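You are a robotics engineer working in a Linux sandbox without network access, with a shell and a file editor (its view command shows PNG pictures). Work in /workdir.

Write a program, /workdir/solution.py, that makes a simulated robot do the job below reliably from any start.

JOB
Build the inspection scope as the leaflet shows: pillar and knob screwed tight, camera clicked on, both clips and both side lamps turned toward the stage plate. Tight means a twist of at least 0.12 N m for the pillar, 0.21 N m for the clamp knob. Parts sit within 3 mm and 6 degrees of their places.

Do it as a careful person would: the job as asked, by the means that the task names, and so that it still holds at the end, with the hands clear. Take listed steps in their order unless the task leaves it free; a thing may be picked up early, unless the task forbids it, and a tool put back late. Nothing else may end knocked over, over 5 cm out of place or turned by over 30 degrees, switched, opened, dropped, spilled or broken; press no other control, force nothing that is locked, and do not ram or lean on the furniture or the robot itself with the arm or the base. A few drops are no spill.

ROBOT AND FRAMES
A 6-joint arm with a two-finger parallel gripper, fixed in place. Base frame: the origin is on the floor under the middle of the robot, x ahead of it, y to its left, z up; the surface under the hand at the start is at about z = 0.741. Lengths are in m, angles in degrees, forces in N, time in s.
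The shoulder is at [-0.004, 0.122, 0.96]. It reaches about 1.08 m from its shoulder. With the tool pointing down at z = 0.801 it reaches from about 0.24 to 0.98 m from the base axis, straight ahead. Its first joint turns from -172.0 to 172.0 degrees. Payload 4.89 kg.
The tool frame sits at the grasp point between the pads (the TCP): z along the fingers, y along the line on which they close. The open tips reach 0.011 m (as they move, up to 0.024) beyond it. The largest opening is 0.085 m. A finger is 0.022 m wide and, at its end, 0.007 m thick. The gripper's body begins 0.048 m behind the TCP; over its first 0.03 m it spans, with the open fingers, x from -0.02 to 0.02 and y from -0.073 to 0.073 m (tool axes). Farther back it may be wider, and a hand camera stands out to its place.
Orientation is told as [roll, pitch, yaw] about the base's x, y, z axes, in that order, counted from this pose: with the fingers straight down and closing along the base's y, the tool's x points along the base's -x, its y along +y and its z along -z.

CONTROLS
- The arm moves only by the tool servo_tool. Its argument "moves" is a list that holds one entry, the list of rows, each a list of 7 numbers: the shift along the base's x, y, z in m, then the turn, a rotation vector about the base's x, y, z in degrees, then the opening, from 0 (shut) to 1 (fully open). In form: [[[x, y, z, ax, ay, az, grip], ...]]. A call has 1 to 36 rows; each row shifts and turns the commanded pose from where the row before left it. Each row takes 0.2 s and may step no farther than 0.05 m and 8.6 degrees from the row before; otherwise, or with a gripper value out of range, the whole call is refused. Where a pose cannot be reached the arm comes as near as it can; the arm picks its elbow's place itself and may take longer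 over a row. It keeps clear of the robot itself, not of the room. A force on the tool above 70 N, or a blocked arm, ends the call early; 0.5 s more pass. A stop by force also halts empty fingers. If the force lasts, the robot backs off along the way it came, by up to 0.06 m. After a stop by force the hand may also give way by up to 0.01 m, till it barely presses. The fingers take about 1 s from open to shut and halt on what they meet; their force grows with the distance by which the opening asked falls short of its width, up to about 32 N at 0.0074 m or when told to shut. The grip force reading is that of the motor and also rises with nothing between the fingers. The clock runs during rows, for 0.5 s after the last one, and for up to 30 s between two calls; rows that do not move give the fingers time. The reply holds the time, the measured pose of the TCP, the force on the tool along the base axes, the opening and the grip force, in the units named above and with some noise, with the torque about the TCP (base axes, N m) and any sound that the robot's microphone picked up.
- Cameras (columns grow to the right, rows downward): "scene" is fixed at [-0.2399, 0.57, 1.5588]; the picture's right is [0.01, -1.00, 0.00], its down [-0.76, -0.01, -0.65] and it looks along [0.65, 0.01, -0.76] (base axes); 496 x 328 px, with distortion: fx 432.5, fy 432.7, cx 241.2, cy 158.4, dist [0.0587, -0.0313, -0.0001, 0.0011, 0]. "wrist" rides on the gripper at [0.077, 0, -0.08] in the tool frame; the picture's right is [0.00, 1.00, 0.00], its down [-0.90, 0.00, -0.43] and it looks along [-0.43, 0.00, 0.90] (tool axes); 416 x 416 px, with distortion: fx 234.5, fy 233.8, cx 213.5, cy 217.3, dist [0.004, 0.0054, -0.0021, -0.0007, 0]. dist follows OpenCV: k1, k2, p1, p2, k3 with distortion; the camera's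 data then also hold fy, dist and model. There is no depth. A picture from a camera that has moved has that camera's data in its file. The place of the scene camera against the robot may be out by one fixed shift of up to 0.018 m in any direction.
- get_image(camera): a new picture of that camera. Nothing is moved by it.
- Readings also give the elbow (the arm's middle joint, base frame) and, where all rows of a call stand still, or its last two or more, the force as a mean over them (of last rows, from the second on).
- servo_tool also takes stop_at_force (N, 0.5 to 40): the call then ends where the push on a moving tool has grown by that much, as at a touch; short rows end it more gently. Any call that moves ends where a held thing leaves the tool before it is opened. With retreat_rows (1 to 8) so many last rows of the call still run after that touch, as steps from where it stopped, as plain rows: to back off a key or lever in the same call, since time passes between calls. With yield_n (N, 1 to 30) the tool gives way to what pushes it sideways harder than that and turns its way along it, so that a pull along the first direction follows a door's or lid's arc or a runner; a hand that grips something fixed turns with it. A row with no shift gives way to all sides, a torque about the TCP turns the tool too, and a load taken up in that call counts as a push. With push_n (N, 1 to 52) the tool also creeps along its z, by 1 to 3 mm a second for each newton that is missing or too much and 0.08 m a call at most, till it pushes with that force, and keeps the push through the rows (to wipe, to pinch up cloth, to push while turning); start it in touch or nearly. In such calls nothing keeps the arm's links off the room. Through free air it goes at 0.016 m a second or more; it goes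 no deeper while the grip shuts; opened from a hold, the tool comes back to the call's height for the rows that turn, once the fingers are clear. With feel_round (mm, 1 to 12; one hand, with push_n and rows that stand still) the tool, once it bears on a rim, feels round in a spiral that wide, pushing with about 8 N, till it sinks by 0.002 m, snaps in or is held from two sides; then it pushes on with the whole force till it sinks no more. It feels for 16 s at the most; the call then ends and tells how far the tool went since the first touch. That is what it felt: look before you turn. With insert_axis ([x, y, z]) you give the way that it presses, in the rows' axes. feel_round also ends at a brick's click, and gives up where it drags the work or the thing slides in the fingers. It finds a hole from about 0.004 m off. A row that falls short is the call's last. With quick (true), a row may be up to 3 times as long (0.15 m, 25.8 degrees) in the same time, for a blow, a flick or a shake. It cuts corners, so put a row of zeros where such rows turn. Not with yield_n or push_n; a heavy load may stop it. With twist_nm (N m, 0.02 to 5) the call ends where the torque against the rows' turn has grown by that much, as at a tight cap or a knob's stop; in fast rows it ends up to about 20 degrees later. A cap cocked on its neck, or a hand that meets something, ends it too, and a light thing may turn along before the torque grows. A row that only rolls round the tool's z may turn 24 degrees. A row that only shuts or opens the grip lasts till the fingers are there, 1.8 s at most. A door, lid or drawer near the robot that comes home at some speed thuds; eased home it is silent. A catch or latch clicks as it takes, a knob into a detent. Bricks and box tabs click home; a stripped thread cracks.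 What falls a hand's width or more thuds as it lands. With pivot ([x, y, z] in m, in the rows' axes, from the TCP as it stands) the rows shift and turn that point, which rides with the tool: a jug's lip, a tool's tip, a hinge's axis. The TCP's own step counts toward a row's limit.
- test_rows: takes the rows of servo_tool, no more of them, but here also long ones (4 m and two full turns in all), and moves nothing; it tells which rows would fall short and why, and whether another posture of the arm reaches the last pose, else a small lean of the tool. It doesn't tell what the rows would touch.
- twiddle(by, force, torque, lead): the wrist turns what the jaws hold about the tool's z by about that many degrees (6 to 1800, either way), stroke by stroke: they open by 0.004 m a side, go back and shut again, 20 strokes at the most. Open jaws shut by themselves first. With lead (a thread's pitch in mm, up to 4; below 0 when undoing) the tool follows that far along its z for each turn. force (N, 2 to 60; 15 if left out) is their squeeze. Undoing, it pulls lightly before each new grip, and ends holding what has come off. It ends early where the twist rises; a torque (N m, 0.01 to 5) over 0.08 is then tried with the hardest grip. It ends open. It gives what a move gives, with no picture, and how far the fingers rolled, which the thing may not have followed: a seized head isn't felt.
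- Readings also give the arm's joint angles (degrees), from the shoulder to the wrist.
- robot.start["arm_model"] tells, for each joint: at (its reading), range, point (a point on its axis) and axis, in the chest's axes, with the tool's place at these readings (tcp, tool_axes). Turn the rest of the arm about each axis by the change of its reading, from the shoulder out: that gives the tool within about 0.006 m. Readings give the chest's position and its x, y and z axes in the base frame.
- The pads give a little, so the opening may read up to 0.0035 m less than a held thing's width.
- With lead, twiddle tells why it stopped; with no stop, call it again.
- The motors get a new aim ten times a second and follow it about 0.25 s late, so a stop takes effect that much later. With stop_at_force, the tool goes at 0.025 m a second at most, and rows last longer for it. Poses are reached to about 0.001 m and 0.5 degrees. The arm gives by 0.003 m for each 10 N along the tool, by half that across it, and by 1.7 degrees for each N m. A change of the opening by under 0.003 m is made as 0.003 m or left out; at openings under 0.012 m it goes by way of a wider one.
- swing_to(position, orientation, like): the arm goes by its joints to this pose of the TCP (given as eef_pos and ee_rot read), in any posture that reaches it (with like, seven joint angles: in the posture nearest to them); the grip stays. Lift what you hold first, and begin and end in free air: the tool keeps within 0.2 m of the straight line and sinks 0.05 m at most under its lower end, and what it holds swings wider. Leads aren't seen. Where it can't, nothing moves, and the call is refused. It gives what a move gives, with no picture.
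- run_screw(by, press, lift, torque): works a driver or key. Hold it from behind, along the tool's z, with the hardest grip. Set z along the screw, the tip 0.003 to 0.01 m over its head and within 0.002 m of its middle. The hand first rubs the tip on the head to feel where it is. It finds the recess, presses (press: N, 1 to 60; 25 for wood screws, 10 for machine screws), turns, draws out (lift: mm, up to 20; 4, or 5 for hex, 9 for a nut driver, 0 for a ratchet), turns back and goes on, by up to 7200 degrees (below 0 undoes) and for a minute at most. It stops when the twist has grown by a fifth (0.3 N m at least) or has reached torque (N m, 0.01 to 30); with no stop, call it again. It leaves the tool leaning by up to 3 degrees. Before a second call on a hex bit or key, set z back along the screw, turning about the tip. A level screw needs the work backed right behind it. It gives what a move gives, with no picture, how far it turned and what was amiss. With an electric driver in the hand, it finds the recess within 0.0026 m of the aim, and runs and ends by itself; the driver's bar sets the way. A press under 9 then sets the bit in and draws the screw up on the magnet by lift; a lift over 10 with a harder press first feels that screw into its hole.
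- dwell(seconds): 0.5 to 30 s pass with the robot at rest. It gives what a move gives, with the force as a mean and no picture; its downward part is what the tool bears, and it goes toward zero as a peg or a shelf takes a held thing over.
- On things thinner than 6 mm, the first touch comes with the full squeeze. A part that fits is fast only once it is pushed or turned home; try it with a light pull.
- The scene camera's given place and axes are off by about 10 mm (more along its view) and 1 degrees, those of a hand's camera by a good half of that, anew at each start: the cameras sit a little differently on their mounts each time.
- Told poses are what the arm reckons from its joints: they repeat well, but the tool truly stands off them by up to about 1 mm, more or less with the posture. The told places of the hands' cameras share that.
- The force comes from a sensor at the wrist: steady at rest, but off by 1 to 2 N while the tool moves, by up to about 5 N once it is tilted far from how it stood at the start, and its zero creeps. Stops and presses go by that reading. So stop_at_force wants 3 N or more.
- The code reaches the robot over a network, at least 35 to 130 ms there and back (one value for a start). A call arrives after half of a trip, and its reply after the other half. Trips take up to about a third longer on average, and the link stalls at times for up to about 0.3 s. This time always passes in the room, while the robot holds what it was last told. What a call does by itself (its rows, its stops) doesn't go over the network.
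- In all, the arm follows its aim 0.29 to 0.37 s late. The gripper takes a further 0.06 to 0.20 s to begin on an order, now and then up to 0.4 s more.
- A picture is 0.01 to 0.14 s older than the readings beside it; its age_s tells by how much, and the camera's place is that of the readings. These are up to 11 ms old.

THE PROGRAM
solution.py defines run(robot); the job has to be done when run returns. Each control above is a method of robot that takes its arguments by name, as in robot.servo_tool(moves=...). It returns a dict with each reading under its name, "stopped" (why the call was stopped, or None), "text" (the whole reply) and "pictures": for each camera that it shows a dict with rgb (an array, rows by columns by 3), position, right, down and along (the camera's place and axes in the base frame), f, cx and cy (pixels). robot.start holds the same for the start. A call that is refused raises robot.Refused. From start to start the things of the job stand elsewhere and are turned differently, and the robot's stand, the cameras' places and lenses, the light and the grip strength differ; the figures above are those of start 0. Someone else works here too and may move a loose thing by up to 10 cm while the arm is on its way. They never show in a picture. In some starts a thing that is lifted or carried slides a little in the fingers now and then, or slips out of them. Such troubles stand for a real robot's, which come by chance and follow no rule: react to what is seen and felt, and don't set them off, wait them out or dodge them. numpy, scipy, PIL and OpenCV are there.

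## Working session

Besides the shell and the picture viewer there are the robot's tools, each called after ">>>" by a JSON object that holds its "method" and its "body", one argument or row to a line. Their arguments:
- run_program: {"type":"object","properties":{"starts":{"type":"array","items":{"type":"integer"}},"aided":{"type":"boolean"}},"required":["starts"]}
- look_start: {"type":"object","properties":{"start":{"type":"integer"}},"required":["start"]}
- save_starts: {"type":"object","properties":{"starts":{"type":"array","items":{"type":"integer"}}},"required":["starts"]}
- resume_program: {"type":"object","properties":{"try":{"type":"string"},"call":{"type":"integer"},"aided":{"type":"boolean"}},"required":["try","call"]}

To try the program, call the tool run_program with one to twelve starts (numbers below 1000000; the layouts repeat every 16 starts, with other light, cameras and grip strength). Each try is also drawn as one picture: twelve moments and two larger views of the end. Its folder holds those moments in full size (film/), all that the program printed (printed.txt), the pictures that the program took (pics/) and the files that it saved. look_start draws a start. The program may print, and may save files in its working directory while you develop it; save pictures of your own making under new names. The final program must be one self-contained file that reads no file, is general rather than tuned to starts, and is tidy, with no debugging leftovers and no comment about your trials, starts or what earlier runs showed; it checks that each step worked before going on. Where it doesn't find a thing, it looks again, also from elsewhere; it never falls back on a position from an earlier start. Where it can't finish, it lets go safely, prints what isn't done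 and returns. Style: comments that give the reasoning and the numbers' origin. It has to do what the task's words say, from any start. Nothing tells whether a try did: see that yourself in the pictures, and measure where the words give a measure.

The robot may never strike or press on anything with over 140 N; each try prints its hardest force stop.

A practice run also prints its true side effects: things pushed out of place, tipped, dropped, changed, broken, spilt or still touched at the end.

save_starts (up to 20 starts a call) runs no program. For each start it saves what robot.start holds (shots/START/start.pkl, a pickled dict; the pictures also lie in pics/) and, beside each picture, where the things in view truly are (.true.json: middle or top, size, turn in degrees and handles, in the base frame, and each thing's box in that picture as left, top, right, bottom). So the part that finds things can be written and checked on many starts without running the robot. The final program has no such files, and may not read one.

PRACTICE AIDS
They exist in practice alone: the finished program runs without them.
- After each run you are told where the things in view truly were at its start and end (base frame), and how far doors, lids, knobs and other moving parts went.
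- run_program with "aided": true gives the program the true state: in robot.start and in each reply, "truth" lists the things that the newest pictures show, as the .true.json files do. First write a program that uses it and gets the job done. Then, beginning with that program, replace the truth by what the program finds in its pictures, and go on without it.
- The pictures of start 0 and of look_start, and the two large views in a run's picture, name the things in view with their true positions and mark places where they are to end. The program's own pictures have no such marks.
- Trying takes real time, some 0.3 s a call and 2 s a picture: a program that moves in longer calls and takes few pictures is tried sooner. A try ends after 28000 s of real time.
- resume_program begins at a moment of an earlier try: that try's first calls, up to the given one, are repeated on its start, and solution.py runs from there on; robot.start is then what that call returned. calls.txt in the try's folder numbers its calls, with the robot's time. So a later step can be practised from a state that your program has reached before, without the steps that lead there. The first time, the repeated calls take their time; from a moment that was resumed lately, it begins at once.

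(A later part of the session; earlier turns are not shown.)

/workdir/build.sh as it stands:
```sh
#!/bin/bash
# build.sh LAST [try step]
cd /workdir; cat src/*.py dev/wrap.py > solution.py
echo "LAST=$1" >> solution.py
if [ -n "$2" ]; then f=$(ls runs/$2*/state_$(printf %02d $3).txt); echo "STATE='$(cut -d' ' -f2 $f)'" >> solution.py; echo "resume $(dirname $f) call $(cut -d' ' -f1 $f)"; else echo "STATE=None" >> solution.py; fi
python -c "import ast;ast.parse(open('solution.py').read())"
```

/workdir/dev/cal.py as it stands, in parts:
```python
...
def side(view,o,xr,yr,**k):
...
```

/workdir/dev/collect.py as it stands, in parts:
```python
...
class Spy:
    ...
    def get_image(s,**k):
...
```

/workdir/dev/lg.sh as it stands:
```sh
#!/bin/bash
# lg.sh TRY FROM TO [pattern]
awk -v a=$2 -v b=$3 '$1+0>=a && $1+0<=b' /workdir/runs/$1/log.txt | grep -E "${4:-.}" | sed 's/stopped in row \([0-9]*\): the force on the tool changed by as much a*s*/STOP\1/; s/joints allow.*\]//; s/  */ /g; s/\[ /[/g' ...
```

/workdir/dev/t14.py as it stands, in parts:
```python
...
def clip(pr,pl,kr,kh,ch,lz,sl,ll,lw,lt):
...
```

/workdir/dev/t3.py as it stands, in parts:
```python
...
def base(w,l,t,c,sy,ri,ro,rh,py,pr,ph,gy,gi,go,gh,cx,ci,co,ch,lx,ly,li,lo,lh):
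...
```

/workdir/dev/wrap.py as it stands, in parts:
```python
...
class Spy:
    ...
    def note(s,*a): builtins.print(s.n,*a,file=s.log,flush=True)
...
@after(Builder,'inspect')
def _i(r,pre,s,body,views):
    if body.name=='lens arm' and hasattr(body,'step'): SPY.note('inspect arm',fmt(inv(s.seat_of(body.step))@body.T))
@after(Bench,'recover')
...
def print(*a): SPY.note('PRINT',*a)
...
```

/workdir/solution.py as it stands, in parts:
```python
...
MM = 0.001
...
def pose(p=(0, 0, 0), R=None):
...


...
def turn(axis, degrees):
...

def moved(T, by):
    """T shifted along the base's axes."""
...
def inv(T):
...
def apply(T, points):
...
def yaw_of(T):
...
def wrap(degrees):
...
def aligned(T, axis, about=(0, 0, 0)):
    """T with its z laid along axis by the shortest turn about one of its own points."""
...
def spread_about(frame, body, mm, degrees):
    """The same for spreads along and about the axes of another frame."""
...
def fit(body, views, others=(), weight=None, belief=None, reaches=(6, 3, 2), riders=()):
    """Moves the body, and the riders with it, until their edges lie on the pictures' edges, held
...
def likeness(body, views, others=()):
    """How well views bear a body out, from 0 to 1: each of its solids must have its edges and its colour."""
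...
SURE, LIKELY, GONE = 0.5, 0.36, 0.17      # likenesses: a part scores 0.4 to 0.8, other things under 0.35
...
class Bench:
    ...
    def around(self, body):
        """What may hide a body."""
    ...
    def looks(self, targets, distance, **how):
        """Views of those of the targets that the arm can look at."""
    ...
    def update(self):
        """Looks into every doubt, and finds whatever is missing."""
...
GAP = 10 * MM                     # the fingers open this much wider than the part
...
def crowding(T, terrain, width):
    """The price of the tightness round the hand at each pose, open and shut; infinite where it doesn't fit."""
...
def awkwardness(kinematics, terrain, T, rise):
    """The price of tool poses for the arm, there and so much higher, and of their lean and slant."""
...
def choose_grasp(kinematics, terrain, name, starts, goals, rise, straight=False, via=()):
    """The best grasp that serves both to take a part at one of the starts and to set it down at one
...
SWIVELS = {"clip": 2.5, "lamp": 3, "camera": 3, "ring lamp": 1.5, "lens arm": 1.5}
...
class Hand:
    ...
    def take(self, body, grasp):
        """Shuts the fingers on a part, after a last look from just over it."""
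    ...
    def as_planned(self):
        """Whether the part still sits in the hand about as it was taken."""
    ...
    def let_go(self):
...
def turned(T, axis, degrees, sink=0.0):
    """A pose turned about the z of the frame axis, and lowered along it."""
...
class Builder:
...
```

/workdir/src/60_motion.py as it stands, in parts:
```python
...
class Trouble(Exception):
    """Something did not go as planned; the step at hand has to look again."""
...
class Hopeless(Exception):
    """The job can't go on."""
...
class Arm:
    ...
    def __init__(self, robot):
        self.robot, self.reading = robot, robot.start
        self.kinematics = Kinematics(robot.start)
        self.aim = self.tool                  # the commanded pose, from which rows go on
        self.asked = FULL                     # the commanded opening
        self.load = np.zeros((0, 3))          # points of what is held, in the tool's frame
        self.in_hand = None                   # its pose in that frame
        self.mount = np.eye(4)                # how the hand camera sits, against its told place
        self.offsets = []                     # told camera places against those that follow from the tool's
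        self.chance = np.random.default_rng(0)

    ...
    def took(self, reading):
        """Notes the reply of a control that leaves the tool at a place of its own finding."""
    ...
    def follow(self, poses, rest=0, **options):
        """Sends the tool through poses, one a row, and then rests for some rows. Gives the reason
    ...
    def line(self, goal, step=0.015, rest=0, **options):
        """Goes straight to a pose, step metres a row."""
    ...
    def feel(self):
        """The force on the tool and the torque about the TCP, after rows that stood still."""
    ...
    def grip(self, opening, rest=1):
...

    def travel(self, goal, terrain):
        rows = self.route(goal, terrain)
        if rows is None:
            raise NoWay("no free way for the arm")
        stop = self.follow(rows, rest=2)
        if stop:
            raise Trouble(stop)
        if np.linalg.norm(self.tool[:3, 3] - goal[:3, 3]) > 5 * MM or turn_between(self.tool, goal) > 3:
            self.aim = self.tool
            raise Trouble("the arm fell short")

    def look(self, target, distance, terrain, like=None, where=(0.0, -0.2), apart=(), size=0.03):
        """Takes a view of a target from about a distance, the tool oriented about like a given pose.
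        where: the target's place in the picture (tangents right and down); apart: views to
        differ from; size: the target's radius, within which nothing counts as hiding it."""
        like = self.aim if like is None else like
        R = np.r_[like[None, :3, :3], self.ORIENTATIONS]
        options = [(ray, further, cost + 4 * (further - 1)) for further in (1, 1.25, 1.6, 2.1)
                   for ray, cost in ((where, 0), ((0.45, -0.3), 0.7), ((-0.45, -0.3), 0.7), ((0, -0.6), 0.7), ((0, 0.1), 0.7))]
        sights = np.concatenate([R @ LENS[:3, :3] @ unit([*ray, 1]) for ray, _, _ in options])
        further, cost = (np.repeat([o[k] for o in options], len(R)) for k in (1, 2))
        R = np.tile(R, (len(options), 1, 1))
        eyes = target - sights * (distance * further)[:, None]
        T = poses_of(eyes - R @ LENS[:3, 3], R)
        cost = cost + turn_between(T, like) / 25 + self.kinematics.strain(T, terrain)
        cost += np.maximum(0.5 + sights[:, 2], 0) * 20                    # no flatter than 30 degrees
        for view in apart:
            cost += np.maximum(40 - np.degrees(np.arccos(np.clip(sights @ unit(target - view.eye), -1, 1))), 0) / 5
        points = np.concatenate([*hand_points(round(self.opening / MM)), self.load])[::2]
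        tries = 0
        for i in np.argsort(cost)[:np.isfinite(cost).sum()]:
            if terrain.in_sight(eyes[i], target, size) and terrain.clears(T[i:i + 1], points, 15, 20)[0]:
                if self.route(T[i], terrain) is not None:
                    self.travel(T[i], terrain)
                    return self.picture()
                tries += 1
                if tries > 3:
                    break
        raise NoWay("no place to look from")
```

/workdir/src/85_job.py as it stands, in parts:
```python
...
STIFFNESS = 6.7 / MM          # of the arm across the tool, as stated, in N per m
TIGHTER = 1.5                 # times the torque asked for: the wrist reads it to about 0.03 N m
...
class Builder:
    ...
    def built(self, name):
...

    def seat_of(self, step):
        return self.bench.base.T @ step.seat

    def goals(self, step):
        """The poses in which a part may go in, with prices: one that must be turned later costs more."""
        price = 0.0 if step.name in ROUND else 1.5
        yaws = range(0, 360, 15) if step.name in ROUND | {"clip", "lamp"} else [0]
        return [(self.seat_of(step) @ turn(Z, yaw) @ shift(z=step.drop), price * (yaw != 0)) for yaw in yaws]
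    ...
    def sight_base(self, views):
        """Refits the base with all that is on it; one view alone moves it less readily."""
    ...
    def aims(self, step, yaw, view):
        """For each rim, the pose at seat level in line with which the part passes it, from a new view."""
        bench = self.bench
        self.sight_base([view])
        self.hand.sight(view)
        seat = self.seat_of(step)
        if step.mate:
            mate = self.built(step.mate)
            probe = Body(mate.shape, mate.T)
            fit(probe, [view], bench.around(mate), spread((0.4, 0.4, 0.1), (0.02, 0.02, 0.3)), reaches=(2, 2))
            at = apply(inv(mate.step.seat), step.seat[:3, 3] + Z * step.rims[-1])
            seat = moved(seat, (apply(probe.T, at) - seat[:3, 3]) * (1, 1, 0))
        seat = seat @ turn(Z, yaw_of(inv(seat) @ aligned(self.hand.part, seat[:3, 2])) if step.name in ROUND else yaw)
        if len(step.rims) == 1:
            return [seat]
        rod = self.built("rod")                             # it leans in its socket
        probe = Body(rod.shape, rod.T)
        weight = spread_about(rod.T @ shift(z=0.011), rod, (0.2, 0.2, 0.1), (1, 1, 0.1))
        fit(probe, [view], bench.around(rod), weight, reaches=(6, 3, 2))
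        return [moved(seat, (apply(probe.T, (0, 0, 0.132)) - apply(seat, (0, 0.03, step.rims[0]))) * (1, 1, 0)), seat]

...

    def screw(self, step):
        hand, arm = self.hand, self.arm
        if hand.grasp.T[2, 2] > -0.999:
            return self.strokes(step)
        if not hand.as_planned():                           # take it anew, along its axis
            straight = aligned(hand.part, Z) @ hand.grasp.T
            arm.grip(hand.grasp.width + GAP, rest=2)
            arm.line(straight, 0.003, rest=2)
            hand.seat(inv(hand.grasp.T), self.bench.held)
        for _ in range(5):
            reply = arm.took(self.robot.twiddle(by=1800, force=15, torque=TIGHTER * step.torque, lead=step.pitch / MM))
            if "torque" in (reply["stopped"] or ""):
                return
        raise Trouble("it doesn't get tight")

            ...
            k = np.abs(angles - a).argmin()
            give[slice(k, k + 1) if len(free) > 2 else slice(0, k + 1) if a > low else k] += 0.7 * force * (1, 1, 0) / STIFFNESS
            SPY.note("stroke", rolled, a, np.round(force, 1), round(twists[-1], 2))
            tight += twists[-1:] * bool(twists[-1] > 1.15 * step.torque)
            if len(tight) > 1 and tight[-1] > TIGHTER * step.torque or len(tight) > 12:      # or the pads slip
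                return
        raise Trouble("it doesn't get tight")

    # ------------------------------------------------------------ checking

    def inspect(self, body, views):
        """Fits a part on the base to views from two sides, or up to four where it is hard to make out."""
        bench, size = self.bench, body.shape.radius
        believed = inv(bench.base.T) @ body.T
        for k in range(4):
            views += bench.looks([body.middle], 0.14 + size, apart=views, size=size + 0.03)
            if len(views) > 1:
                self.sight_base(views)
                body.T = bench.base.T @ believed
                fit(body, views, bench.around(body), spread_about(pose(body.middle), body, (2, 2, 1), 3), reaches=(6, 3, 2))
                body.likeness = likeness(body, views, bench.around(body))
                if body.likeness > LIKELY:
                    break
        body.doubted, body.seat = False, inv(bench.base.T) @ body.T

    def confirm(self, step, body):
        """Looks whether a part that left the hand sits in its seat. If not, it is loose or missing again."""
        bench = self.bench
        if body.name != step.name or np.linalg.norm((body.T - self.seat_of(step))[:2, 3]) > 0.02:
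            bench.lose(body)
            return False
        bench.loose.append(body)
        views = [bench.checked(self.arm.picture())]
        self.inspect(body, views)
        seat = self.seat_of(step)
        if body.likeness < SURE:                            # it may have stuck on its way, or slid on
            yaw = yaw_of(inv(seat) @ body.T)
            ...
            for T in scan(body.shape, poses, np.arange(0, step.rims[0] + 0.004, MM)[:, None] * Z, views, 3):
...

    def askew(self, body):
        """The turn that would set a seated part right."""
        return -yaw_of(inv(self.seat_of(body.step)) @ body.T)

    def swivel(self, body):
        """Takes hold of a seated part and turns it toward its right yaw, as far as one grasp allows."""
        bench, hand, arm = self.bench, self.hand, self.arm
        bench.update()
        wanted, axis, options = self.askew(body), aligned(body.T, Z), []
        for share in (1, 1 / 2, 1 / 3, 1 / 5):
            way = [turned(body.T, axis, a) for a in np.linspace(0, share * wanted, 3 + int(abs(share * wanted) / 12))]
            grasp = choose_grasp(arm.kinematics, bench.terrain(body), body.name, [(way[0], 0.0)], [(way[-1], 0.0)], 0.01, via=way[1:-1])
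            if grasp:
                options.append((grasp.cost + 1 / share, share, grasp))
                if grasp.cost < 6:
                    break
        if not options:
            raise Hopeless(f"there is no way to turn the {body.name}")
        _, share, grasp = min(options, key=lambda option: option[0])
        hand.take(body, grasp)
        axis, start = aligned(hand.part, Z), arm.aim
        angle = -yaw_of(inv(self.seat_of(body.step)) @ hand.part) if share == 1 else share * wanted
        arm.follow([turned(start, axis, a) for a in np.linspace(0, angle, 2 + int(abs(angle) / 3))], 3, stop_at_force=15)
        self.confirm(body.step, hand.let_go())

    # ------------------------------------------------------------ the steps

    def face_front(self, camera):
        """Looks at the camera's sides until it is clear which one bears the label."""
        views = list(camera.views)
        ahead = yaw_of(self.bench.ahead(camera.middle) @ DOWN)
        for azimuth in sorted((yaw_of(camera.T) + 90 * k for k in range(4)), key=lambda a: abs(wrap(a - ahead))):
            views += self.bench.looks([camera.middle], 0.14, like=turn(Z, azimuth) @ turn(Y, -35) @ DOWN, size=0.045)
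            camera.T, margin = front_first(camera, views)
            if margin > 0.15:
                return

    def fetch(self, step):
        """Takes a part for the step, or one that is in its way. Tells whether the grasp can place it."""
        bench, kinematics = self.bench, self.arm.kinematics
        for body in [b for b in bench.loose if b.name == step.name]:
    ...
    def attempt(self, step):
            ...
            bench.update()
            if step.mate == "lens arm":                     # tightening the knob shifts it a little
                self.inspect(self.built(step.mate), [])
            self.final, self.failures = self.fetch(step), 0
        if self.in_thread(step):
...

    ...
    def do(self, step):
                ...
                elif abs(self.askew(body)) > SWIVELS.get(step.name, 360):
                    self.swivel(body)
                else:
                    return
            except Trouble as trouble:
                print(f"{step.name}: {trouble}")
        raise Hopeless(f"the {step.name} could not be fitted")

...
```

```bash
cd /workdir && sed -n '/^def fit(/,/^def [a-z]/p' src/40_fit.py | head -60; sed -n '/^def edges_found/,/^class Finder/p' src/45_find.py
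```

```text
def fit(body, views, others=(), weight=None, belief=None, reaches=(6, 3, 2), riders=()):
    """Moves the body, and the riders with it, until their edges lie on the pictures' edges, held
    toward the believed pose by weight. Gives the share of the edge points that found their edge."""
    belief = body.T if belief is None else belief
    weight = spread(10, 20) if weight is None else weight
    group = [body, *riders]
    seats = [np.eye(4)] + [inv(body.T) @ b.T for b in riders]
    for reach in reaches:
        matches = [(Match(view, b, [*others, *(o for o in group if o is not b)], reach), carried(S))
                   for view in views for b, S in zip(group, seats)]
        for scale in np.geomspace(reach, reach / 2.5, 4):
            H, g = weight.copy(), -weight @ step_between(belief, body.T)
            for m, A in matches:
                r, w, J, _ = m.equations(scale)
                H += ((J @ A).T * w) @ J @ A
                g += ((J @ A).T * w) @ r
            T = twisted(body.T, np.linalg.solve(H, g))
            for b, S in zip(group, seats):
                b.T = T @ S
    found = np.concatenate([np.zeros(0)] + [m.equations(1.2)[1] for m, _ in matches])
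    return float(found.sum() / max(len(found), 12))


def scan(shape, poses, shifts, views, keep):
def edges_found(body, views, others=()):
    """For each solid of a body, how many of its edge points lie on an edge that runs the right
    way, and how many were sought."""
    edges = np.zeros((2, len(body.shape.colours)))
    for view in views:
        m = Match(view, body, others, 2)
        residuals, weights = m.equations(1.3)[:2]
        at, n = m.e.uv + m.e.normal * residuals[:, None], m.e.normal
        across, along = (((sample(view.smooth, at + d) - sample(view.smooth, at - d)) ** 2).sum(1)
                         for d in (n * 0.8, n[:, ::-1] * (0.8, -0.8)))
        np.add.at(edges[0], body.shape.solid[m.e.index], weights * across / (across + 2 * along + 1e-3))
        np.add.at(edges[1], body.shape.solid[m.e.index], 1)
    return edges


def sharpness(body, views, others=()):
    """The share of a body's edges that are found. It serves where the hand's shade spoils the colours."""
    found, sought = edges_found(body, views, others).sum(1)
    return float(found / (sought + 5))


def likeness(body, views, others=()):
    """How well views bear a body out, from 0 to 1: each of its solids must have its edges and its colour."""
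    s = body.shape
    edges, colours = edges_found(body, views, others), np.zeros((2, len(s.colours)))
    pick = np.arange(0, len(s.skin), max(1, len(s.skin) // 150))
    for view in views:
        eye, points = apply(inv(body.T), view.eye), apply(body.T, s.skin[pick])
        uv = view.project(points)
        seen = ((unit(eye - s.skin[pick]) * s.skin_normals[pick]).sum(1) > 0.3) & view.shows(uv)
        seen[seen] = ~s.hides(eye, s.skin[pick[seen]])
        for other in others:
            seen[seen] = ~other.hides(view.eye, points[seen])
        for k, name in enumerate(s.colours):
            values = sample(view.colours[name], uv[seen & (s.skin_solid[pick] == k)])
            colours[:, k] += values.sum(), len(values)
    if not edges[1].any():
        return 0.0
    scores = (edges[0] / (edges[1] + 3) + 0.02) * (0.15 + 0.85 * ramp((colours[0] + 0.4) / (colours[1] + 1), 0, 0.5))
    return float(np.exp(np.average(np.log(scores), weights=np.sqrt(edges[1]))))


def neighbours(body, bodies, reach=0.12):
    return [b for b in bodies if b is not body and b.shape is not MAT
            and np.linalg.norm(b.middle - body.middle) < b.shape.radius + body.shape.radius + reach]


class Finder:
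```

```bash
cd /workdir && python - <<'E'
import re
def rep(a,b):
    global s
    assert s.count(a)==1,(s.count(a),a)
    s=s.replace(a,b)
def between(a,b,new):
    global s
    i=s.index(a);j=s.index(b,i);s=s[:i]+new+s[j:]
p='src/85_job.py';s=open(p).read()
rep("""    def seat_of(self, step):
        return self.bench.base.T @ step.seat
""","""    def seat_of(self, step):
        seat = self.bench.base.T @ step.seat
        if step.mate in (None, "pillar"):
            return seat
        lens_arm = self.built("lens arm")                   # the rest rides on it
        return turned(seat, self.seat_of(lens_arm.step), -self.askew(lens_arm))
""")
rep("""            at = apply(inv(mate.step.seat), step.seat[:3, 3] + Z * step.rims[-1])
""","""            at = apply(inv(mate.step.seat), step.seat[:3, 3] + Z * step.rims[-1])
""")
between("    def screw(self, step):","    # ------------------------------------------------------------ checking",'''    def screw(self, step, undo=0):
        """Screws the held part tight, or undoes it by so many degrees."""
        hand, arm = self.hand, self.arm
        if hand.grasp.T[2, 2] > -0.999:
            return self.strokes(step, undo)
        if not hand.as_planned():                           # take it anew, along its axis
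            straight = aligned(hand.part, Z) @ hand.grasp.T
            arm.grip(hand.grasp.width + GAP, rest=2)
            arm.line(straight, 0.003, rest=2)
            hand.seat(inv(hand.grasp.T), self.bench.held)
        if undo:
            return arm.took(self.robot.twiddle(by=-undo, force=32, torque=3 * step.torque, lead=-step.pitch / MM))
        for _ in range(5):
            reply = arm.took(self.robot.twiddle(by=1800, force=15, torque=TIGHTER * step.torque, lead=step.pitch / MM))
            if "torque" in (reply["stopped"] or ""):
                return
        raise Trouble("it doesn't get tight")

    def strokes(self, step, undo):
        """Screws with a leaning tool, where the arm can't stand it straight: the hand swings round the
        screw's axis, and takes hold anew for each stroke. The axis is known to a millimetre only, which
        would drag the base; so at each of its halts the hand learns to give way to the side."""
        hand, arm, terrain = self.hand, self.arm, self.bench.terrain()
        sense, most = (1, undo) if undo else (-1, 360 * (step.thread / step.pitch + 2.5))
        axis, start, width = aligned(hand.part, Z), arm.tool, hand.grasp.width
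        angles = np.arange(-75, 76, 15)
        tools = np.array([[turned(start, axis, sense * a, sink) for a in angles] for sink in (-MM, max(0.0, (hand.part - self.seat_of(step))[2, 3]))])
        good = np.isfinite(awkwardness(arm.kinematics, terrain, tools, 0.0).sum(0) + crowding(tools[1], terrain, width))
        first = angles[~good & (angles < 0)].max(initial=-90) + 15
        last = angles[~good & (angles > 0)].min(initial=90) - 15
        if last - first < 30:
            raise Trouble("the hand has no room to swing")
        give, free, a, rolled, twist, firm = np.zeros((len(angles), 3)), [], 0, 0, 0.0, 0

        def swing(b, press, **options):
            sink = press - sense * step.pitch * rolled / 360
            stop = arm.follow([moved(turned(start, axis, sense * c, sink), [np.interp(c, angles, g) for g in give.T])
                               for c in np.linspace(a, b, 2 + int(abs(b - a) / 5))[1:]], rest=3, **options)
            return sense * yaw_of(inv(axis) @ arm.tool @ inv(start) @ axis) if stop else b

        while rolled < most:
            if a > last - 8 or not free:
                arm.grip(width + GAP, rest=2)
                free.append(arm.feel())
                a = swing(first, -0.5 * MM)
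                free.append(arm.feel())
                arm.grip(0, rest=2)
            # Halts are frequent while it learns, and few later: under load the clamped parts creep.
            b = swing(min(last, a + (15 if len(free) < 5 else 45)), 0.3 * MM,
                      **({} if undo else {"twist_nm": max(0.06, TIGHTER * step.torque - twist)}))
            a, rolled = b, rolled + max(b - a, 1)
            force, torque = np.split(arm.feel() - np.median(free[-6:], axis=0), 2)
            twist = (torque + np.cross((arm.tool - axis)[:3, 3], force))[2]
            k = np.abs(angles - a).argmin()
            give[slice(k, None if len(free) < 3 else k + 1)] += 0.7 * force * (1, 1, 0) / STIFFNESS
            SPY.note("stroke", round(rolled), round(a), np.round(force, 1), round(twist, 2))
            firm += twist > 1.15 * step.torque
            if not undo and (firm > 1 and twist > TIGHTER * step.torque or firm > 3):      # or the pads slip
                return
        if not undo:
            raise Trouble("it doesn't get tight")

''')
between("    def inspect(self","    def confirm(",'''    def inspect(self, body, views, guesses=()):
        """Fits a part on the base to views from two sides, or up to four where it is hard to make out.
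        guesses: other poses to begin from, in the base's frame."""
        bench, size = self.bench, body.shape.radius
        guesses = [inv(bench.base.T) @ body.T, *guesses]
        for k in range(4):
            views += bench.looks([body.middle], 0.14 + size, apart=views, size=size + 0.03)
            if len(views) > 1:
                self.sight_base(views)
                fits = []
                for T in guesses:
                    body.T = bench.base.T @ T
                    fit(body, views, bench.around(body), spread_about(pose(body.middle), body, (2, 2, 1), 3), reaches=(6, 3, 2))
                    fits.append((likeness(body, views, bench.around(body)), body.T))
                body.likeness, body.T = max(fits, key=lambda pair: pair[0])
                if body.likeness > LIKELY:
                    break
        body.doubted, body.seat = False, inv(bench.base.T) @ body.T

    def inspect_arms(self):
        views = []
        for body in map(self.built, ("lens arm", "ring lamp")):
            self.inspect(body, views, [body.step.seat @ turn(Z, yaw) for yaw in range(-9, 10, 2)])

''')
between("    def askew(self","    # ------------------------------------------------------------ the steps",'''    def askew(self, body):
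        """The turn that would set a seated part right."""
        return -yaw_of(inv(self.seat_of(body.step)) @ body.T)

    # ------------------------------------------------------------ setting right

    def swivel(self, body, yaw=0.0):
        """Takes hold of a seated part and turns it toward a yaw in its seat, as far as one grasp allows."""
        bench, hand, arm = self.bench, self.hand, self.arm
        bench.update()
        wanted, axis, options = self.askew(body) + yaw, aligned(body.T, Z), []
        for share in (1, 1 / 2, 1 / 3, 1 / 5):
            way = [turned(body.T, axis, a) for a in np.linspace(0, share * wanted, 3 + int(abs(share * wanted) / 12))]
            grasp = choose_grasp(arm.kinematics, bench.terrain(body), body.name, [(way[0], 0.0)], [(way[-1], 0.0)], 0.01, via=way[1:-1])
            if grasp:
                options.append((grasp.cost + 1 / share, share, grasp))
                if grasp.cost < 6:
                    break
        if not options:
            raise Hopeless(f"there is no way to turn the {body.name}")
        _, share, grasp = min(options, key=lambda option: option[0])
        hand.take(body, grasp)
        axis, start = aligned(hand.part, Z), arm.aim
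        angle = yaw - yaw_of(inv(self.seat_of(body.step)) @ hand.part) if share == 1 else share * wanted
        arm.follow([turned(start, axis, a) for a in np.linspace(0, angle, 4 + int(abs(angle) / 3))], 3, stop_at_force=15)

    def turn_knob(self, knob, undo):
        self.bench.update()
        here = [(aligned(knob.T, Z), 0.0)]
        knob.T, grasp = here[0][0], choose_grasp(self.arm.kinematics, self.bench.terrain(knob), knob.name, here, here, 0.01, True)
        if grasp is None:
            raise Hopeless("there is no way to turn the knob")
        self.hand.take(knob, grasp)
        self.screw(knob.step, undo)

    def rework(self, action, body, amount):
        """Acts on a part that can't leave its seat, and tries again after any trouble."""
        for _ in range(4):
            try:
                return action(body, amount)
            except Trouble as trouble:
                print(f"{body.name}: {trouble}")
            finally:
                if self.bench.held:
                    self.bench.built.append(self.hand.let_go())
                self.inspect(body, [])
        raise Hopeless(f"the {body.name} could not be set right")

    def true_arms(self):
        """The knob drags the arms round as it clamps them, by up to the 7 degrees that the rod's play
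        allows. Then it is slackened, and the lens arm is set ahead by as much; the rod takes the ring
        lamp along."""
        knob, lens_arm = self.built("knob"), self.built("lens arm")
        for _ in range(5):
            before = self.askew(lens_arm)
            self.inspect_arms()
            if abs(self.askew(lens_arm)) < SWIVELS["lens arm"]:
                return
            ahead = np.clip(self.askew(lens_arm) - before, -2, 6.5)
            self.rework(self.turn_knob, knob, 300)
            self.inspect_arms()
            self.rework(self.swivel, lens_arm, ahead)
            self.rework(self.turn_knob, knob, 0)
        print("The arms could not be clamped quite straight.")

''')
rep("""            if step.mate == "lens arm":                     # tightening the knob shifts it a little
                self.inspect(self.built(step.mate), [])
""","""            if step.mate == "lens arm":
                self.inspect_arms()
""")
rep("""                    self.swivel(body)
                else:
                    return
""","""                    self.swivel(body)
                    self.confirm(step, self.hand.let_go())
                else:
                    return self.true_arms() if step.name == "knob" else None
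""")
open(p,'w').write(s)
p='src/60_motion.py';s=open(p).read()
rep("    def travel(self, goal, terrain):","    def travel(self, goal, terrain, exact=True):")
rep("""            self.aim = self.tool
            raise Trouble("the arm fell short")""","""            self.aim = self.tool
            if exact:
                raise Trouble("the arm fell short")""")
rep("self.travel(T[i], terrain)\n","self.travel(T[i], terrain, exact=False)\n")
open(p,'w').write(s)
p='dev/wrap.py';s=open(p).read()
rep("""def _i(r,pre,s,body,views):
    if body.name=='lens arm' and hasattr(body,'step'): SPY.note('inspect arm',fmt""","""def _i(r,pre,s,body,*a):
    if body.name in('lens arm','ring lamp') and hasattr(body,'step'): SPY.note('inspect arm',body.name,'%.2f'%body.likeness,fmt""")
open(p,'w').write(s)
E
./build.sh 11 016_start13 10; cp solution.py v/s13.py;  ./build.sh 11 016_start0 10; cp solution.py v/s0.py; cp v/s13.py solution.py
```

```text
resume runs/016_start13 call 371
resume runs/016_start0 call 655
```

>>> {"method": "resume_program", "body": {
  "try": "runs/016_start13",
  "call": 371
}}

```text
start 13: the program ran to its end; ended at 1363 s after 148 calls; force stops 0; side effects: none; picture: runs/018_start13/film.png
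truly, at the start (base frame, m): scope base middle [0.476, 0.613, 0.76], turned -47.0 degrees; stage plate middle [0.311, 0.96, 0.746], turned -89.0 degrees; stage clip middle [0.407, 0.456, 0.75], turned -91.0 degrees; side lamp middle [0.53, 0.79, 0.749], turned 82.0 degrees; stage clip middle [0.47, 0.349, 0.75], turned 119.0 degrees; side lamp middle [0.718, 0.597, 0.749], turned -159.0 degrees; guide rod middle [0.71, 0.486, 0.813], turned -45.0 degrees; long sleeve middle [0.725, 0.406, 0.777], turned 133.0 degrees; short sleeve middle [0.76, 0.356, 0.757], turned 29.0 degrees; ring lamp middle [0.325, 0.748, 0.751], turned -18.0 degrees; lens arm middle [0.137, 0.798, 0.753], turned 127.0 degrees; top washer middle [0.607, 0.293, 0.757], turned -45.0 degrees; zoom lens middle [0.328, 0.523, 0.789], turned 20.0 degrees; camera adapter middle [0.829, 0.461, 0.758], turned 120.0 degrees; pillar middle [0.755, 0.441, 0.821], turned -45.0 degrees; clamp knob middle [0.588, 0.447, 0.76], turned -169.0 degrees
truly, at the end (base frame, m): scope base middle [0.476, 0.614, 0.76], turned -46.0 degrees; stage plate middle [0.461, 0.598, 0.76], turned -54.0 degrees; stage clip middle [0.437, 0.623, 0.767], turned -46.0 degrees; side lamp middle [0.53, 0.79, 0.749], turned 82.0 degrees; side lamp middle [0.718, 0.597, 0.749], turned -159.0 degrees; guide rod middle [0.54, 0.674, 0.822], turned -60.0 degrees; long sleeve middle [0.518, 0.653, 0.786], turned 79.0 degrees; short sleeve middle [0.519, 0.654, 0.849], turned -167.0 degrees; ring lamp middle [0.49, 0.627, 0.825], turned -46.0 degrees; lens arm middle [0.495, 0.631, 0.875], turned -46.0 degrees; top washer middle [0.519, 0.654, 0.889], turned 12.0 degrees; zoom lens middle [0.328, 0.523, 0.789], turned 20.0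 degrees; camera adapter middle [0.829, 0.461, 0.758], turned 120.0 degrees; clamp knob middle [0.518, 0.654, 0.905], turned 111.0 degrees; video camera middle [0.635, 0.496, 0.77], turned 23.0 degrees; parts board middle [0.622, 0.432, 0.755], turned -45.0 degrees
```

```bash
cd /workdir && dev/lg.sh 018_start13 0 9999 "inspect arm|screw|took|PRINT|swivel|confirm" 170 | sed 's/F \[.*w\([0-9.]*\)/w\1/'; cp v/s0.py solution.py
```

```text
384 took knob w31.3 [-0.25 0. -0.95 0. 0.2 0. ]
398 screw/attempt [517.9 653.6 928.2] w46.1 fingers rolled: 1050.0 strokes: 7
399 screw/attempt [517.8 653. 925.7] w46.7 fingers rolled: 900.0 strokes: 6
400 screw/attempt [517.4 653.7 925.6] wrist rose to the torque asked for fingers rolled: 285.0 strokes: 4
405 confirm knob True 0.64 [0.31 -0.01 0.32 -0.14 0.22 -32.44]
409 inspect arm lens arm 0.70 [0.19 0.1 0.17 0.11 0.31 -7.59]
411 inspect arm ring lamp 0.59 [0.14 -0.22 0.45 0.07 0.06 -3.69]
418 took knob w32.0 [0.08 0. 0.33 0. 0.1 -0. ]
419 screw/turn_knob [517.9 653.7 926.1] w47.3 fingers rolled: -300.0 strokes: 3
429 inspect arm lens arm 0.69 [-0.55 0.28 0.48 1.11 -0.49 -6.37]
431 inspect arm ring lamp 0.55 [-0.11 0.31 1.23 1.34 -0.69 -3.37]
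438 took lens arm w21.9 [-0.31 0. -0.44 0. 0.1 -0. ]
445 inspect arm lens arm 0.69 [-0.98 0.46 0.91 1.31 -0.38 6.37]
452 took knob w31.3 [0.18 0. -0.27 0. 0. 0. ]
453 screw/turn_knob [517.9 653.9 924.8] wrist rose to the torque asked for fingers rolled: 295.0 strokes: 4
463 inspect arm lens arm 0.70 [0.18 0.27 0.43 0.16 0.33 5.18]
465 inspect arm ring lamp 0.59 [-0.1 -0.31 1.17 0.38 -0.09 1.07]
472 took knob w31.3 [-0.05 0. 0.61 0. 0.01 -0. ]
473 screw/turn_knob [518. 653.8 926.8] w47.3 fingers rolled: -300.0 strokes: 3
483 inspect arm lens arm 0.70 [-0.16 0.22 1.14 1.14 -0.38 5.79]
485 inspect arm ring lamp 0.54 [-0.37 -0.09 1.61 1.18 -0.75 1.4 ]
492 took lens arm w21.9 [0.4 0. 0.66 0. 0.12 -0. ]
499 inspect arm lens arm 0.68 [-0.59 -0. 1.03 1.4 -0.25 1.61]
506 took knob w31.6 [0.16 0. 0.2 0. 0.11 0. ]
507 screw/turn_knob [517.9 653.7 925.8] wrist rose to the torque asked for fingers rolled: 245.0 strokes: 4
517 inspect arm lens arm 0.69 [0.4 -0.12 0.15 0.35 0.25 0.83]
519 inspect arm ring lamp 0.58 [0.26 -0.46 1.05 0.57 0.04 0.41]
```

>>> {"method": "resume_program", "body": {
  "try": "runs/016_start0",
  "call": 655
}}

```text
start 0: the program ran to its end; ended at 3110 s after 716 calls; force stops 0; side effects: none; picture: runs/019_start0/film.png
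truly, at the start (base frame, m): scope base middle [0.487, 0.727, 0.76], turned -45.0 degrees; stage plate middle [0.318, 0.658, 0.746], turned 103.0 degrees; stage clip middle [0.341, 0.613, 0.747], turned -172.0 degrees; side lamp middle [0.411, 0.426, 0.749], turned 148.0 degrees; stage clip middle [0.508, 0.482, 0.755], turned -67.0 degrees; side lamp middle [0.532, 0.607, 0.75], turned 100.0 degrees; guide rod middle [0.71, 0.557, 0.813], turned -45.0 degrees; long sleeve middle [0.695, 0.501, 0.777], turned -159.0 degrees; short sleeve middle [0.401, 0.601, 0.757], turned 150.0 degrees; ring lamp middle [0.359, 0.861, 0.751], turned 132.0 degrees; lens arm middle [0.2, 0.905, 0.753], turned -94.0 degrees; top washer middle [0.607, 0.363, 0.757], turned -45.0 degrees; zoom lens middle [0.205, 0.747, 0.789], turned -32.0 degrees; camera adapter middle [0.819, 0.596, 0.762], turned 77.0 degrees; pillar middle [0.755, 0.512, 0.821], turned -45.0 degrees; clamp knob middle [0.378, 0.497, 0.755], turned -176.0 degrees
truly, at the end (base frame, m): scope base middle [0.487, 0.727, 0.76], turned -45.0 degrees; stage plate middle [0.471, 0.712, 0.76], turned 41.0 degrees; stage clip middle [0.447, 0.736, 0.767], turned -45.0 degrees; side lamp middle [0.411, 0.426, 0.749], turned 148.0 degrees; stage clip middle [0.496, 0.688, 0.767], turned 136.0 degrees; side lamp middle [0.532, 0.607, 0.75], turned 100.0 degrees; guide rod middle [0.55, 0.789, 0.822], turned -32.0 degrees; long sleeve middle [0.528, 0.768, 0.786], turned -154.0 degrees; short sleeve middle [0.528, 0.768, 0.849], turned -21.0 degrees; ring lamp middle [0.499, 0.743, 0.825], turned -48.0 degrees; lens arm middle [0.502, 0.747, 0.875], turned -50.0 degrees; top washer middle [0.528, 0.768, 0.889],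 turned 108.0 degrees; zoom lens middle [0.205, 0.747, 0.789], turned -32.0 degrees; camera adapter middle [0.819, 0.596, 0.762], turned 77.0 degrees; clamp knob middle [0.528, 0.769, 0.905], turned 137.0 degrees; video camera middle [0.636, 0.284, 0.764], turned 143.0 degrees
```

```bash
cd /workdir && dev/lg.sh 019_start0 0 9999 "inspect arm lens|PRINT|confirm" 170 | awk '{printf "%s %s %s| ", $1,$2,$NF=="]"?$(NF-1):$NF}'; echo; dev/lg.sh 019_start0 0 9999 "stroke " 60 | awk '$1>770 && $1<1000' | sed 's/stroke //; s/\[.*\]//' | tr '\n' '|' | cut -c1-1500; echo; dev/lg.sh 019_start0 780 1000 "swing.*(stop|STOP|twist|torque)" 160 | head -8
```

```text
809 confirm 33.52]| 817 inspect -8.12]| 864 inspect -2.87]| 880 inspect 6.56]| 934 inspect -8.| 979 inspect 2.65]| 995 inspect 5.94]| 1044 inspect -7.42]| 1089 inspect 2.8| 1105 inspect 6.63]| 1149 inspect -6.68]| 1196 inspect 2.77]| 1212 inspect 6.59]| 1261 inspect -4.72]| 1308 inspect 4.53]| 1324 inspect 6.6| 1371 PRINT straight.| 
771 1755 60  0.06|775 1800 -30  0.02|776 1845 15  0.04|777 1890 60  0.05|781 1935 -30  0.05|782 1980 15  0.04|783 2025 60  0.06|787 2070 -30  0.05|788 2115 15  0.08|789 2160 60  0.06|793 2205 -30  0.11|794 2234 -1  -0.26|795 2258 23  -0.24|796 2261 26  -0.35|797 2295 60  0.34|801 2296 -75  -0.31|802 2313 -59  -0.31|803 2338 -34  -0.41|804 2383 11  0.37|830 15 -45  -0.19|831 30 -30  -0.15|832 45 -15  -0.05|833 60 0  -0.05|834 75 15  -0.05|835 90 30  -0.05|836 105 45  -0.07|837 120 60  -0.08|838 135 75  -0.06|842 150 -45  -0.03|843 165 -30  -0.03|844 180 -15  -0.05|845 195 0  -0.05|846 210 15  -0.05|847 225 30  -0.06|848 240 45  -0.05|849 255 60  -0.06|850 270 75  -0.07|854 315 -15  -0.03|891 15 -60  0.01|892 30 -45  0.04|893 45 -30  0.03|894 60 -15  0.03|895 75 0  0.05|896 90 15  0.04|897 105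 30  0.06|898 120 45  0.05|899 135 60  0.03|903 150 -60  0.05|904 165 -45  0.04|905 180 -30  0.05|906 195 -15  0.07|907 210 0  0.06|908 225 15  0.09|909 240 30  0.05|910 255 45  0.09|911 270 60  0.1|915 283 -62  -0.23|916 307 -38  -0.37|917 352 7  0.32|918 354 9  -0.46|919 399 54  0.28|923 400 -75  -0.36|924 445 -30  0.36|947 15 -60  -0.21|948 30 -45  -0.17|949 45 -30  -0.1|950 60 -15  -0.03|951 75 0  -0.04|952 90 15  -0.04|953 105 30  -0.05|954 120 45  -0.07|955 135 60  -0.07|956 150 75  -0.06|960 165 -60  -0.02|961 180 -45  -0.01|962 195 -30  -0.02|963 210 -15  -0.02|964 225 0  -0.05|965 240 15  -0.03|966 255 30  -0.02|967 270 45  -0.06|968 285 60  -0.05|969 300 75  -0.05|

794 swing/strokes [526.6 768.2 927.8] F [1.2 -0.3 1.1] M [8 14 -26] w31.6 stopped in row 7: the torque grew by the amount asked; the c
795 swing/strokes [526.2 768.4 927.6] F [0.6 1.9 1.1] M [-3 10 -23] w31.6 stopped in row 7: the torque grew by the amount asked; the c
796 swing/strokes [526.2 768.6 927.4] F [0.1 0.1 0.6] M [18 3 -34] w31.6 stopped in row 3: the torque grew by the amount asked; the c
801 swing/strokes [528.6 766.9 925.9] F [-1.1 -0.7 0.7] M [10 2 -29] w32.1 stopped in row 2: the torque grew by the amount asked; the c
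802 swing/strokes [527.9 766.9 925.6] F [0.2 -0.7 0.8] M [14 10 -29] w31.6 stopped in row 5: the torque grew by the amount asked; the c
803 swing/strokes [527. 767.2 925. ] F [-1.4 0.2 0.2] M [9 -1 -39] w31.6 stopped in row 7: the torque grew by the amount asked; the c
915 swing/strokes [528.1 767.3 925.6] F [0.9 0.7 0.8] M [5 4 -25] w31.6 stopped in row 4: the torque grew by the amount asked; the c
916 swing/strokes [527.5 767.4 925.4] F [0.2 -1.5 0.1] M [25 8 -38] w31.6 stopped in row 7: the torque grew by the amount asked; the c
```

```bash
cd /workdir && cat > dev/tr.py <<'E'
def _tr(tag,keys=('centre','yaw')):
    SPY.get_image(camera='scene');t=list(SPY.truth);SPY.get_image(camera='wrist');t+=SPY.truth
    o={x['name'].split()[0]:(x['centre'][2],x['yaw']) for x in t if x['name'] in('lens arm','top washer','clamp knob','pillar')}
    SPY.note('TRUTH',tag,dict(sorted(o.items())))
E
./build.sh 12 018_start13 11; cat dev/tr.py >> solution.py; cat >> solution.py <<'E'
def _do(self,step):
    knob=self.built('knob');_tr('a')
    self.turn_knob(knob,300);_tr('b')
    for k in range(3):
        r=self.arm.took(self.robot.twiddle(by=-900,force=15,lead=-1));_tr(r.get('fingers rolled'))
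        if r['stopped']: break
    self.arm.asked=0;self.arm.line(moved(self.arm.aim,Z*.03),.005,rest=2);_tr('up')
    self.arm.line(moved(self.arm.aim,Z*.03+X*.02),.005,rest=2);_tr('up')
Builder.do=_do
E
```

```text
resume runs/018_start13 call 519
```

>>> {"method": "resume_program", "body": {
  "try": "runs/018_start13",
  "call": 519,
  "aided": true
}}

```text
start 13: the program ran to its end; ended at 1590 s after 31 calls; force stops 0; side effects: vm knob is still touched; picture: runs/020_start13/film.png
truly, at the start (base frame, m): scope base middle [0.476, 0.613, 0.76], turned -47.0 degrees; stage plate middle [0.311, 0.96, 0.746], turned -89.0 degrees; stage clip middle [0.407, 0.456, 0.75], turned -91.0 degrees; side lamp middle [0.53, 0.79, 0.749], turned 82.0 degrees; stage clip middle [0.47, 0.349, 0.75], turned 119.0 degrees; side lamp middle [0.718, 0.597, 0.749], turned -159.0 degrees; guide rod middle [0.71, 0.486, 0.813], turned -45.0 degrees; long sleeve middle [0.725, 0.406, 0.777], turned 133.0 degrees; short sleeve middle [0.76, 0.356, 0.757], turned 29.0 degrees; ring lamp middle [0.325, 0.748, 0.751], turned -18.0 degrees; lens arm middle [0.137, 0.798, 0.753], turned 127.0 degrees; top washer middle [0.607, 0.293, 0.757], turned -45.0 degrees; zoom lens middle [0.328, 0.523, 0.789], turned 20.0 degrees; camera adapter middle [0.829, 0.461, 0.758], turned 120.0 degrees; pillar middle [0.755, 0.441, 0.821], turned -45.0 degrees; clamp knob middle [0.588, 0.447, 0.76], turned -169.0 degrees
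truly, at the end (base frame, m): scope base middle [0.476, 0.614, 0.76], turned -46.0 degrees; stage plate middle [0.461, 0.598, 0.76], turned -54.0 degrees; stage clip middle [0.437, 0.623, 0.767], turned -46.0 degrees; side lamp middle [0.53, 0.79, 0.749], turned 82.0 degrees; stage clip middle [0.484, 0.574, 0.767], turned 133.0 degrees; side lamp middle [0.718, 0.597, 0.749], turned -159.0 degrees; guide rod middle [0.54, 0.674, 0.822], turned -60.0 degrees; long sleeve middle [0.519, 0.653, 0.786], turned 80.0 degrees; short sleeve middle [0.518, 0.654, 0.85], turned -167.0 degrees; ring lamp middle [0.49, 0.627, 0.824], turned -47.0 degrees; lens arm middle [0.494, 0.63, 0.874], turned -46.0 degrees; top washer middle [0.518, 0.653, 0.89], turned 12.0 degrees; zoom lens middle [0.328, 0.523, 0.789], turned 20.0 degrees; camera adapter middle [0.829, 0.461, 0.758], turned 120.0 degrees; pillar middle [0.518, 0.654, 0.83], turned 173.0 degrees; clamp knob middle [0.538, 0.653, 0.978], turned -102.0 degrees
```

```bash
cd /workdir && grep -E "TRUTH|rolled" runs/020_start13/log.txt | sed "s/'//g; s/[():{}]//g; s/F \[.*\] w/w/" | cut -c1-200; echo; echo "--- start 12"; cut -c1-420 runs/016_start12/log.txt | grep -v "^ " | head -12; echo "--- start 4"; dev/lg.sh 016_start4 0 9999 "=====|PRINT|plan|examine clip|confirm clip" 110 | tail -42 | awk '!s[$2 $3 $4 $5 $6]++'
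```

```text
521 TRUTH a clamp 0.905, 111.0, lens 0.875, -46.0, top 0.889, 12.0
533 screw/turn_knob [517.8 653.7 926.4] w47.3  fingers rolled -300.0 strokes 3
535 TRUTH b clamp 0.906, 50.0, lens 0.874, -44.0, top 0.889, 14.0
536 _do/run [517.7 653.6 930.2] w46.4  fingers rolled -750.0 strokes 5
538 TRUTH -750.0 clamp 0.909, 80.0, lens 0.874, -45.0, top 0.89, 13.0
539 _do/run [518.2 654.1 933.5] w47.3  fingers rolled -720.0 strokes 5
541 TRUTH -720.0 clamp 0.911, 79.0, lens 0.874, -46.0, top 0.89, 12.0
542 _do/run [517.8 653.9 940.7] w31.6 it has come off its thread and is still held fingers rolled -540.0 strokes 4
544 TRUTH -540.0 clamp 0.918, -102.0, lens 0.874, -46.0, pillar 0.83, 173.0, top 0.89, 12.0
547 TRUTH up clamp 0.948, -102.0, lens 0.874, -46.0, pillar 0.83, 173.0, top 0.89, 12.0
550 TRUTH up clamp 0.978, -102.0, lens 0.874, -46.0, pillar 0.83, 173.0, top 0.89, 12.0

--- start 12
30 examine lamp True 0.50 [0. 0. 0. 0. 0. 0.] tilt 90 [ 402. -214.    5.]
30 examine lamp False 0.34 [0. 0. 0. 0. 0. 0.] tilt 89 [ 369. -146.    7.]
30 examine clip True 0.43 [0. 0. 0. 0. 0. 0.] tilt 13 [ 378. -296.    7.]
30 survey [ 5.72 -2.71 -2.35 -0.68  0.11 -0.04] [('lamp', None)] [('pillar', 0.46), ('rod', 0.54), ('washer', 0.53), ('camera', 0.72), ('lens arm', 0.69), ('knob', 0.59), ('adapter', 0.41), ('ring lamp', 0.52), ('long sleeve', 0.7), ('plate', 0.77), ('short sleeve', 0.66), ('clip', 0.7), ('lens', 0.66), ('lamp', 0.5), ('clip', 0.43)]
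30 ===== 0 pillar t=74
48 examine lamp False 0.34 [0. 0. 0. 0. 0. 0.] tilt 88 [ 369. -145.    7.]
48 Traceback (most recent call last):
<run_path>.Hopeless: the lamp is nowhere to be seen

--- start 4
244 examine clip True 0.47 [-0.92 0.74 0.25 0.7 -2.48 3.23] tilt 89 [-126. -249. 5.]
250 examine clip False 0.35 [-0.48 -1.19 -0.79 -8.9 0.95 0.86] tilt 98 [-125. -250. 4.]
250 PRINT clip: things have moved
262 examine clip True 0.50 [-0.78 0.85 0.51 1.6 -2.01 1.41] tilt 88 [-127. -249. 5.]
268 examine clip False 0.33 [-0.56 -2.18 -1.08 -9.47 0.34 3. ] tilt 98 [-125. -250. 5.]
280 examine clip True 0.46 [-0.23 1.92 0.71 1.79 -1.72 -0.6 ] tilt 89 [-126. -248. 4.]
286 examine clip False 0.32 [-1.43 -2.76 -1.07 -9.76 -0.11 4.61] tilt 98 [-125. -250. 4.]
298 examine clip True 0.38 [-3.09 -1.13 -0.93 -9.65 -2.12 -4.07] tilt 97 [-126. -252. 5.]
304 examine clip False 0.35 [-1.21 -0.54 -0.02 -6.27 1.18 3.97] tilt 103 [-125. -253. 4.]
316 examine clip True 0.50 [-0.4 0.32 0.45 2.41 -1.9 3.75] tilt 88 [-126. -249. 5.]
322 examine clip False 0.32 [-0.67 -1.72 -0.88 -10.11 0.58 0.72] tilt 98 [-125. -250. 4.]
334 examine clip True 0.48 [0.58 2.02 0.97 1.78 -1.6 1.3 ] tilt 88 [-127. -248. 4.]
340 examine clip False 0.32 [-1.44 -3.18 -1.02 -9.95 -0.02 3.15] tilt 98 [-126. -250. 4.]
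352 examine clip True 0.42 [-0.83 -2.4 -0.81 -8.42 -1.73 -2.62] tilt 96 [-126. -249. 6.]
358 examine clip False 0.34 [-0.3 0.75 0.38 -1.36 1.65 3.48] tilt 98 [-125. -250. 4.]
370 examine clip True 0.47 [-1.6 1.05 0.65 5.12 -0.7 4.53] tilt 87 [-127. -249. 5.]
376 examine clip False 0.35 [-0.84 -1.19 -1.12 -11.3 -0.44 -4.45] tilt 98 [-126. -250. 5.]
388 examine clip True 0.42 [-1.18 -1.61 -0.55 -6.92 -0.12 -2.89] tilt 96 [-126. -250. 6.]
394 examine clip False 0.35 [0.02 0.26 0.21 -0.92 0.84 4.8 ] tilt 97 [-125. -249. 4.]
406 examine clip True 0.42 [-0.71 -2.72 -0.71 -10.12 -2.12 -3.18] tilt 97 [-126. -249. 6.]
412 examine clip False 0.34 [-0.93 0.46 0.34 -0.88 1.43 4.08] tilt 98 [-125. -250. 5.]
424 examine clip True 0.47 [-0.2 1.39 0.87 5.3 -0.44 3.18] tilt 87 [-127. -249. 5.]
430 examine clip False 0.34 [-0.13 -1.55 -0.94 -9.41 -0.17 -0.34] tilt 96 [-126. -250. 5.]
442 examine clip True 0.45 [-0.22 0.06 0.25 1.64 0.1 0.27] tilt 89 [-126. -249. 5.]
448 examine clip False 0.32 [-0.39 -1.64 -0.86 -8.99 0.24 2.42] tilt 98 [-125. -250. 5.]
460 examine clip True 0.45 [-0.14 2.9 0.18 1.67 -2.71 -3.31] tilt 88 [-126. -248. 4.]
466 examine clip False 0.32 [-0.83 -3.48 -0.83 -9.8 -0.32 6.23] tilt 98 [-125. -250. 4.]
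478 examine clip True 0.45 [-0.55 -2.04 -0.64 -6.93 -0.02 -1.93] tilt 97 [-125. -249. 6.]
484 examine clip False 0.33 [-0.46 1.12 0.34 -0.32 0.59 1.74] tilt 97 [-126. -250. 4.]
```

```bash
cd /workdir && cat src/55_terrain.py | sed -n 3,60p; python - <<'E'
import cv2,numpy as np
ims=[cv2.imread(f'runs/016_start4/o_{n:04d}.png') for n in (244,250,262,268)]
cv2.imwrite('v/a.png',np.hstack(ims))
E
ls runs/016_start4/pics | grep -E "^0?(24[0-9]|250)_" | tr '\n' ' '
```

```text
# ---------------------------------------------------------------- what is in the way

class Terrain:
    """The height of all that stands on the bench, on a millimetre grid in the mat's frame, and the
    same with everything grown by margins. What is clear of it stays clear when lifted straight up."""
    LOW, SIZE = np.array([-0.62, -0.46]), (900, 1200)
    MARGINS = (1, 3, 7, 15, 25)

    def __init__(self, mat, bodies):
        self.back = inv(mat)
        tri = np.concatenate([apply(self.back @ b.T, b.shape.triangles) for b in bodies])
        tri = tri[np.cross(tri[:, 1] - tri[:, 0], tri[:, 2] - tri[:, 0])[:, 2] > 1e-10]
        tops = tri[:, :, 2].max(1)
        cells = np.round((tri[:, :, :2] - self.LOW) / MM * 16).astype(np.int32)
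        height = np.full(self.SIZE, -MAT_THICKNESS, np.float32)
        for i in np.argsort(tops):
            cv2.fillConvexPoly(height, cells[i], float(tops[i]), shift=4)
        self.maps = {0: height}
        for margin in range(1, self.MARGINS[-1] + 1):       # crosses and squares by turns grow it roundly
            height = cv2.dilate(height, cv2.getStructuringElement((cv2.MORPH_RECT, cv2.MORPH_CROSS)[margin % 2], (3, 3)))
            if margin in self.MARGINS:
                self.maps[margin] = height
        # The lowest place for the middle of a link: a ball of 46 mm, and 10 mm to spare.
        r2 = 0.053 ** 2 - ((np.indices((23, 23)) - 11) ** 2).sum(0) * (5 * MM) ** 2
        self.for_links = ndimage.grey_dilation(self.maps[3][::5, ::5], footprint=r2 > 0,
                                               structure=np.sqrt(np.maximum(r2, 0)), mode="nearest")

    def _above(self, points, heights, pitch):
        p = apply(self.back, points)
        column = np.clip((p[..., 0] - self.LOW[0]) / pitch + 0.5, 0, heights.shape[1] - 1).astype(int)
        row = np.clip((p[..., 1] - self.LOW[1]) / pitch + 0.5, 0, heights.shape[0] - 1).astype(int)
        return p[..., 2] - heights[row, column]

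    def above(self, points, margin=0):
        """How high points are over what lies within margin mm of them."""
        return self._above(points, self.maps[margin], MM)

    def carrying(self, shape, T):
        """The pose T of a shape, raised or lowered onto the ground that lies under most of it."""
        points = apply(T, shape.skin[::3])
        return moved(T, Z * (np.median(points[:, 2] - self.above(points)) - apply(T, shape.corners)[:, 2].min()))

    def link_gap(self, balls):
        return self._above(balls, self.for_links, 5 * MM).min(-1)

    def clears(self, T, points, margin, height):
        """For each pose, whether its points keep margin mm to the side and height mm over everything."""
        return self.above(spread_out(T, points), margin).min(1) > height * MM

    def in_sight(self, eye, target, near):
        """Whether nothing stands between the eye and the last stretch, near, before the target."""
        way = np.linalg.norm(eye - target)
        return bool(self.above(target + unit(eye - target) * np.arange(near, way, 3 * MM)[:, None]).min(initial=1) > 0)
240_wrist.json 240_wrist.png 244_wrist.json 244_wrist.png 250_wrist.json 250_wrist.png 
```

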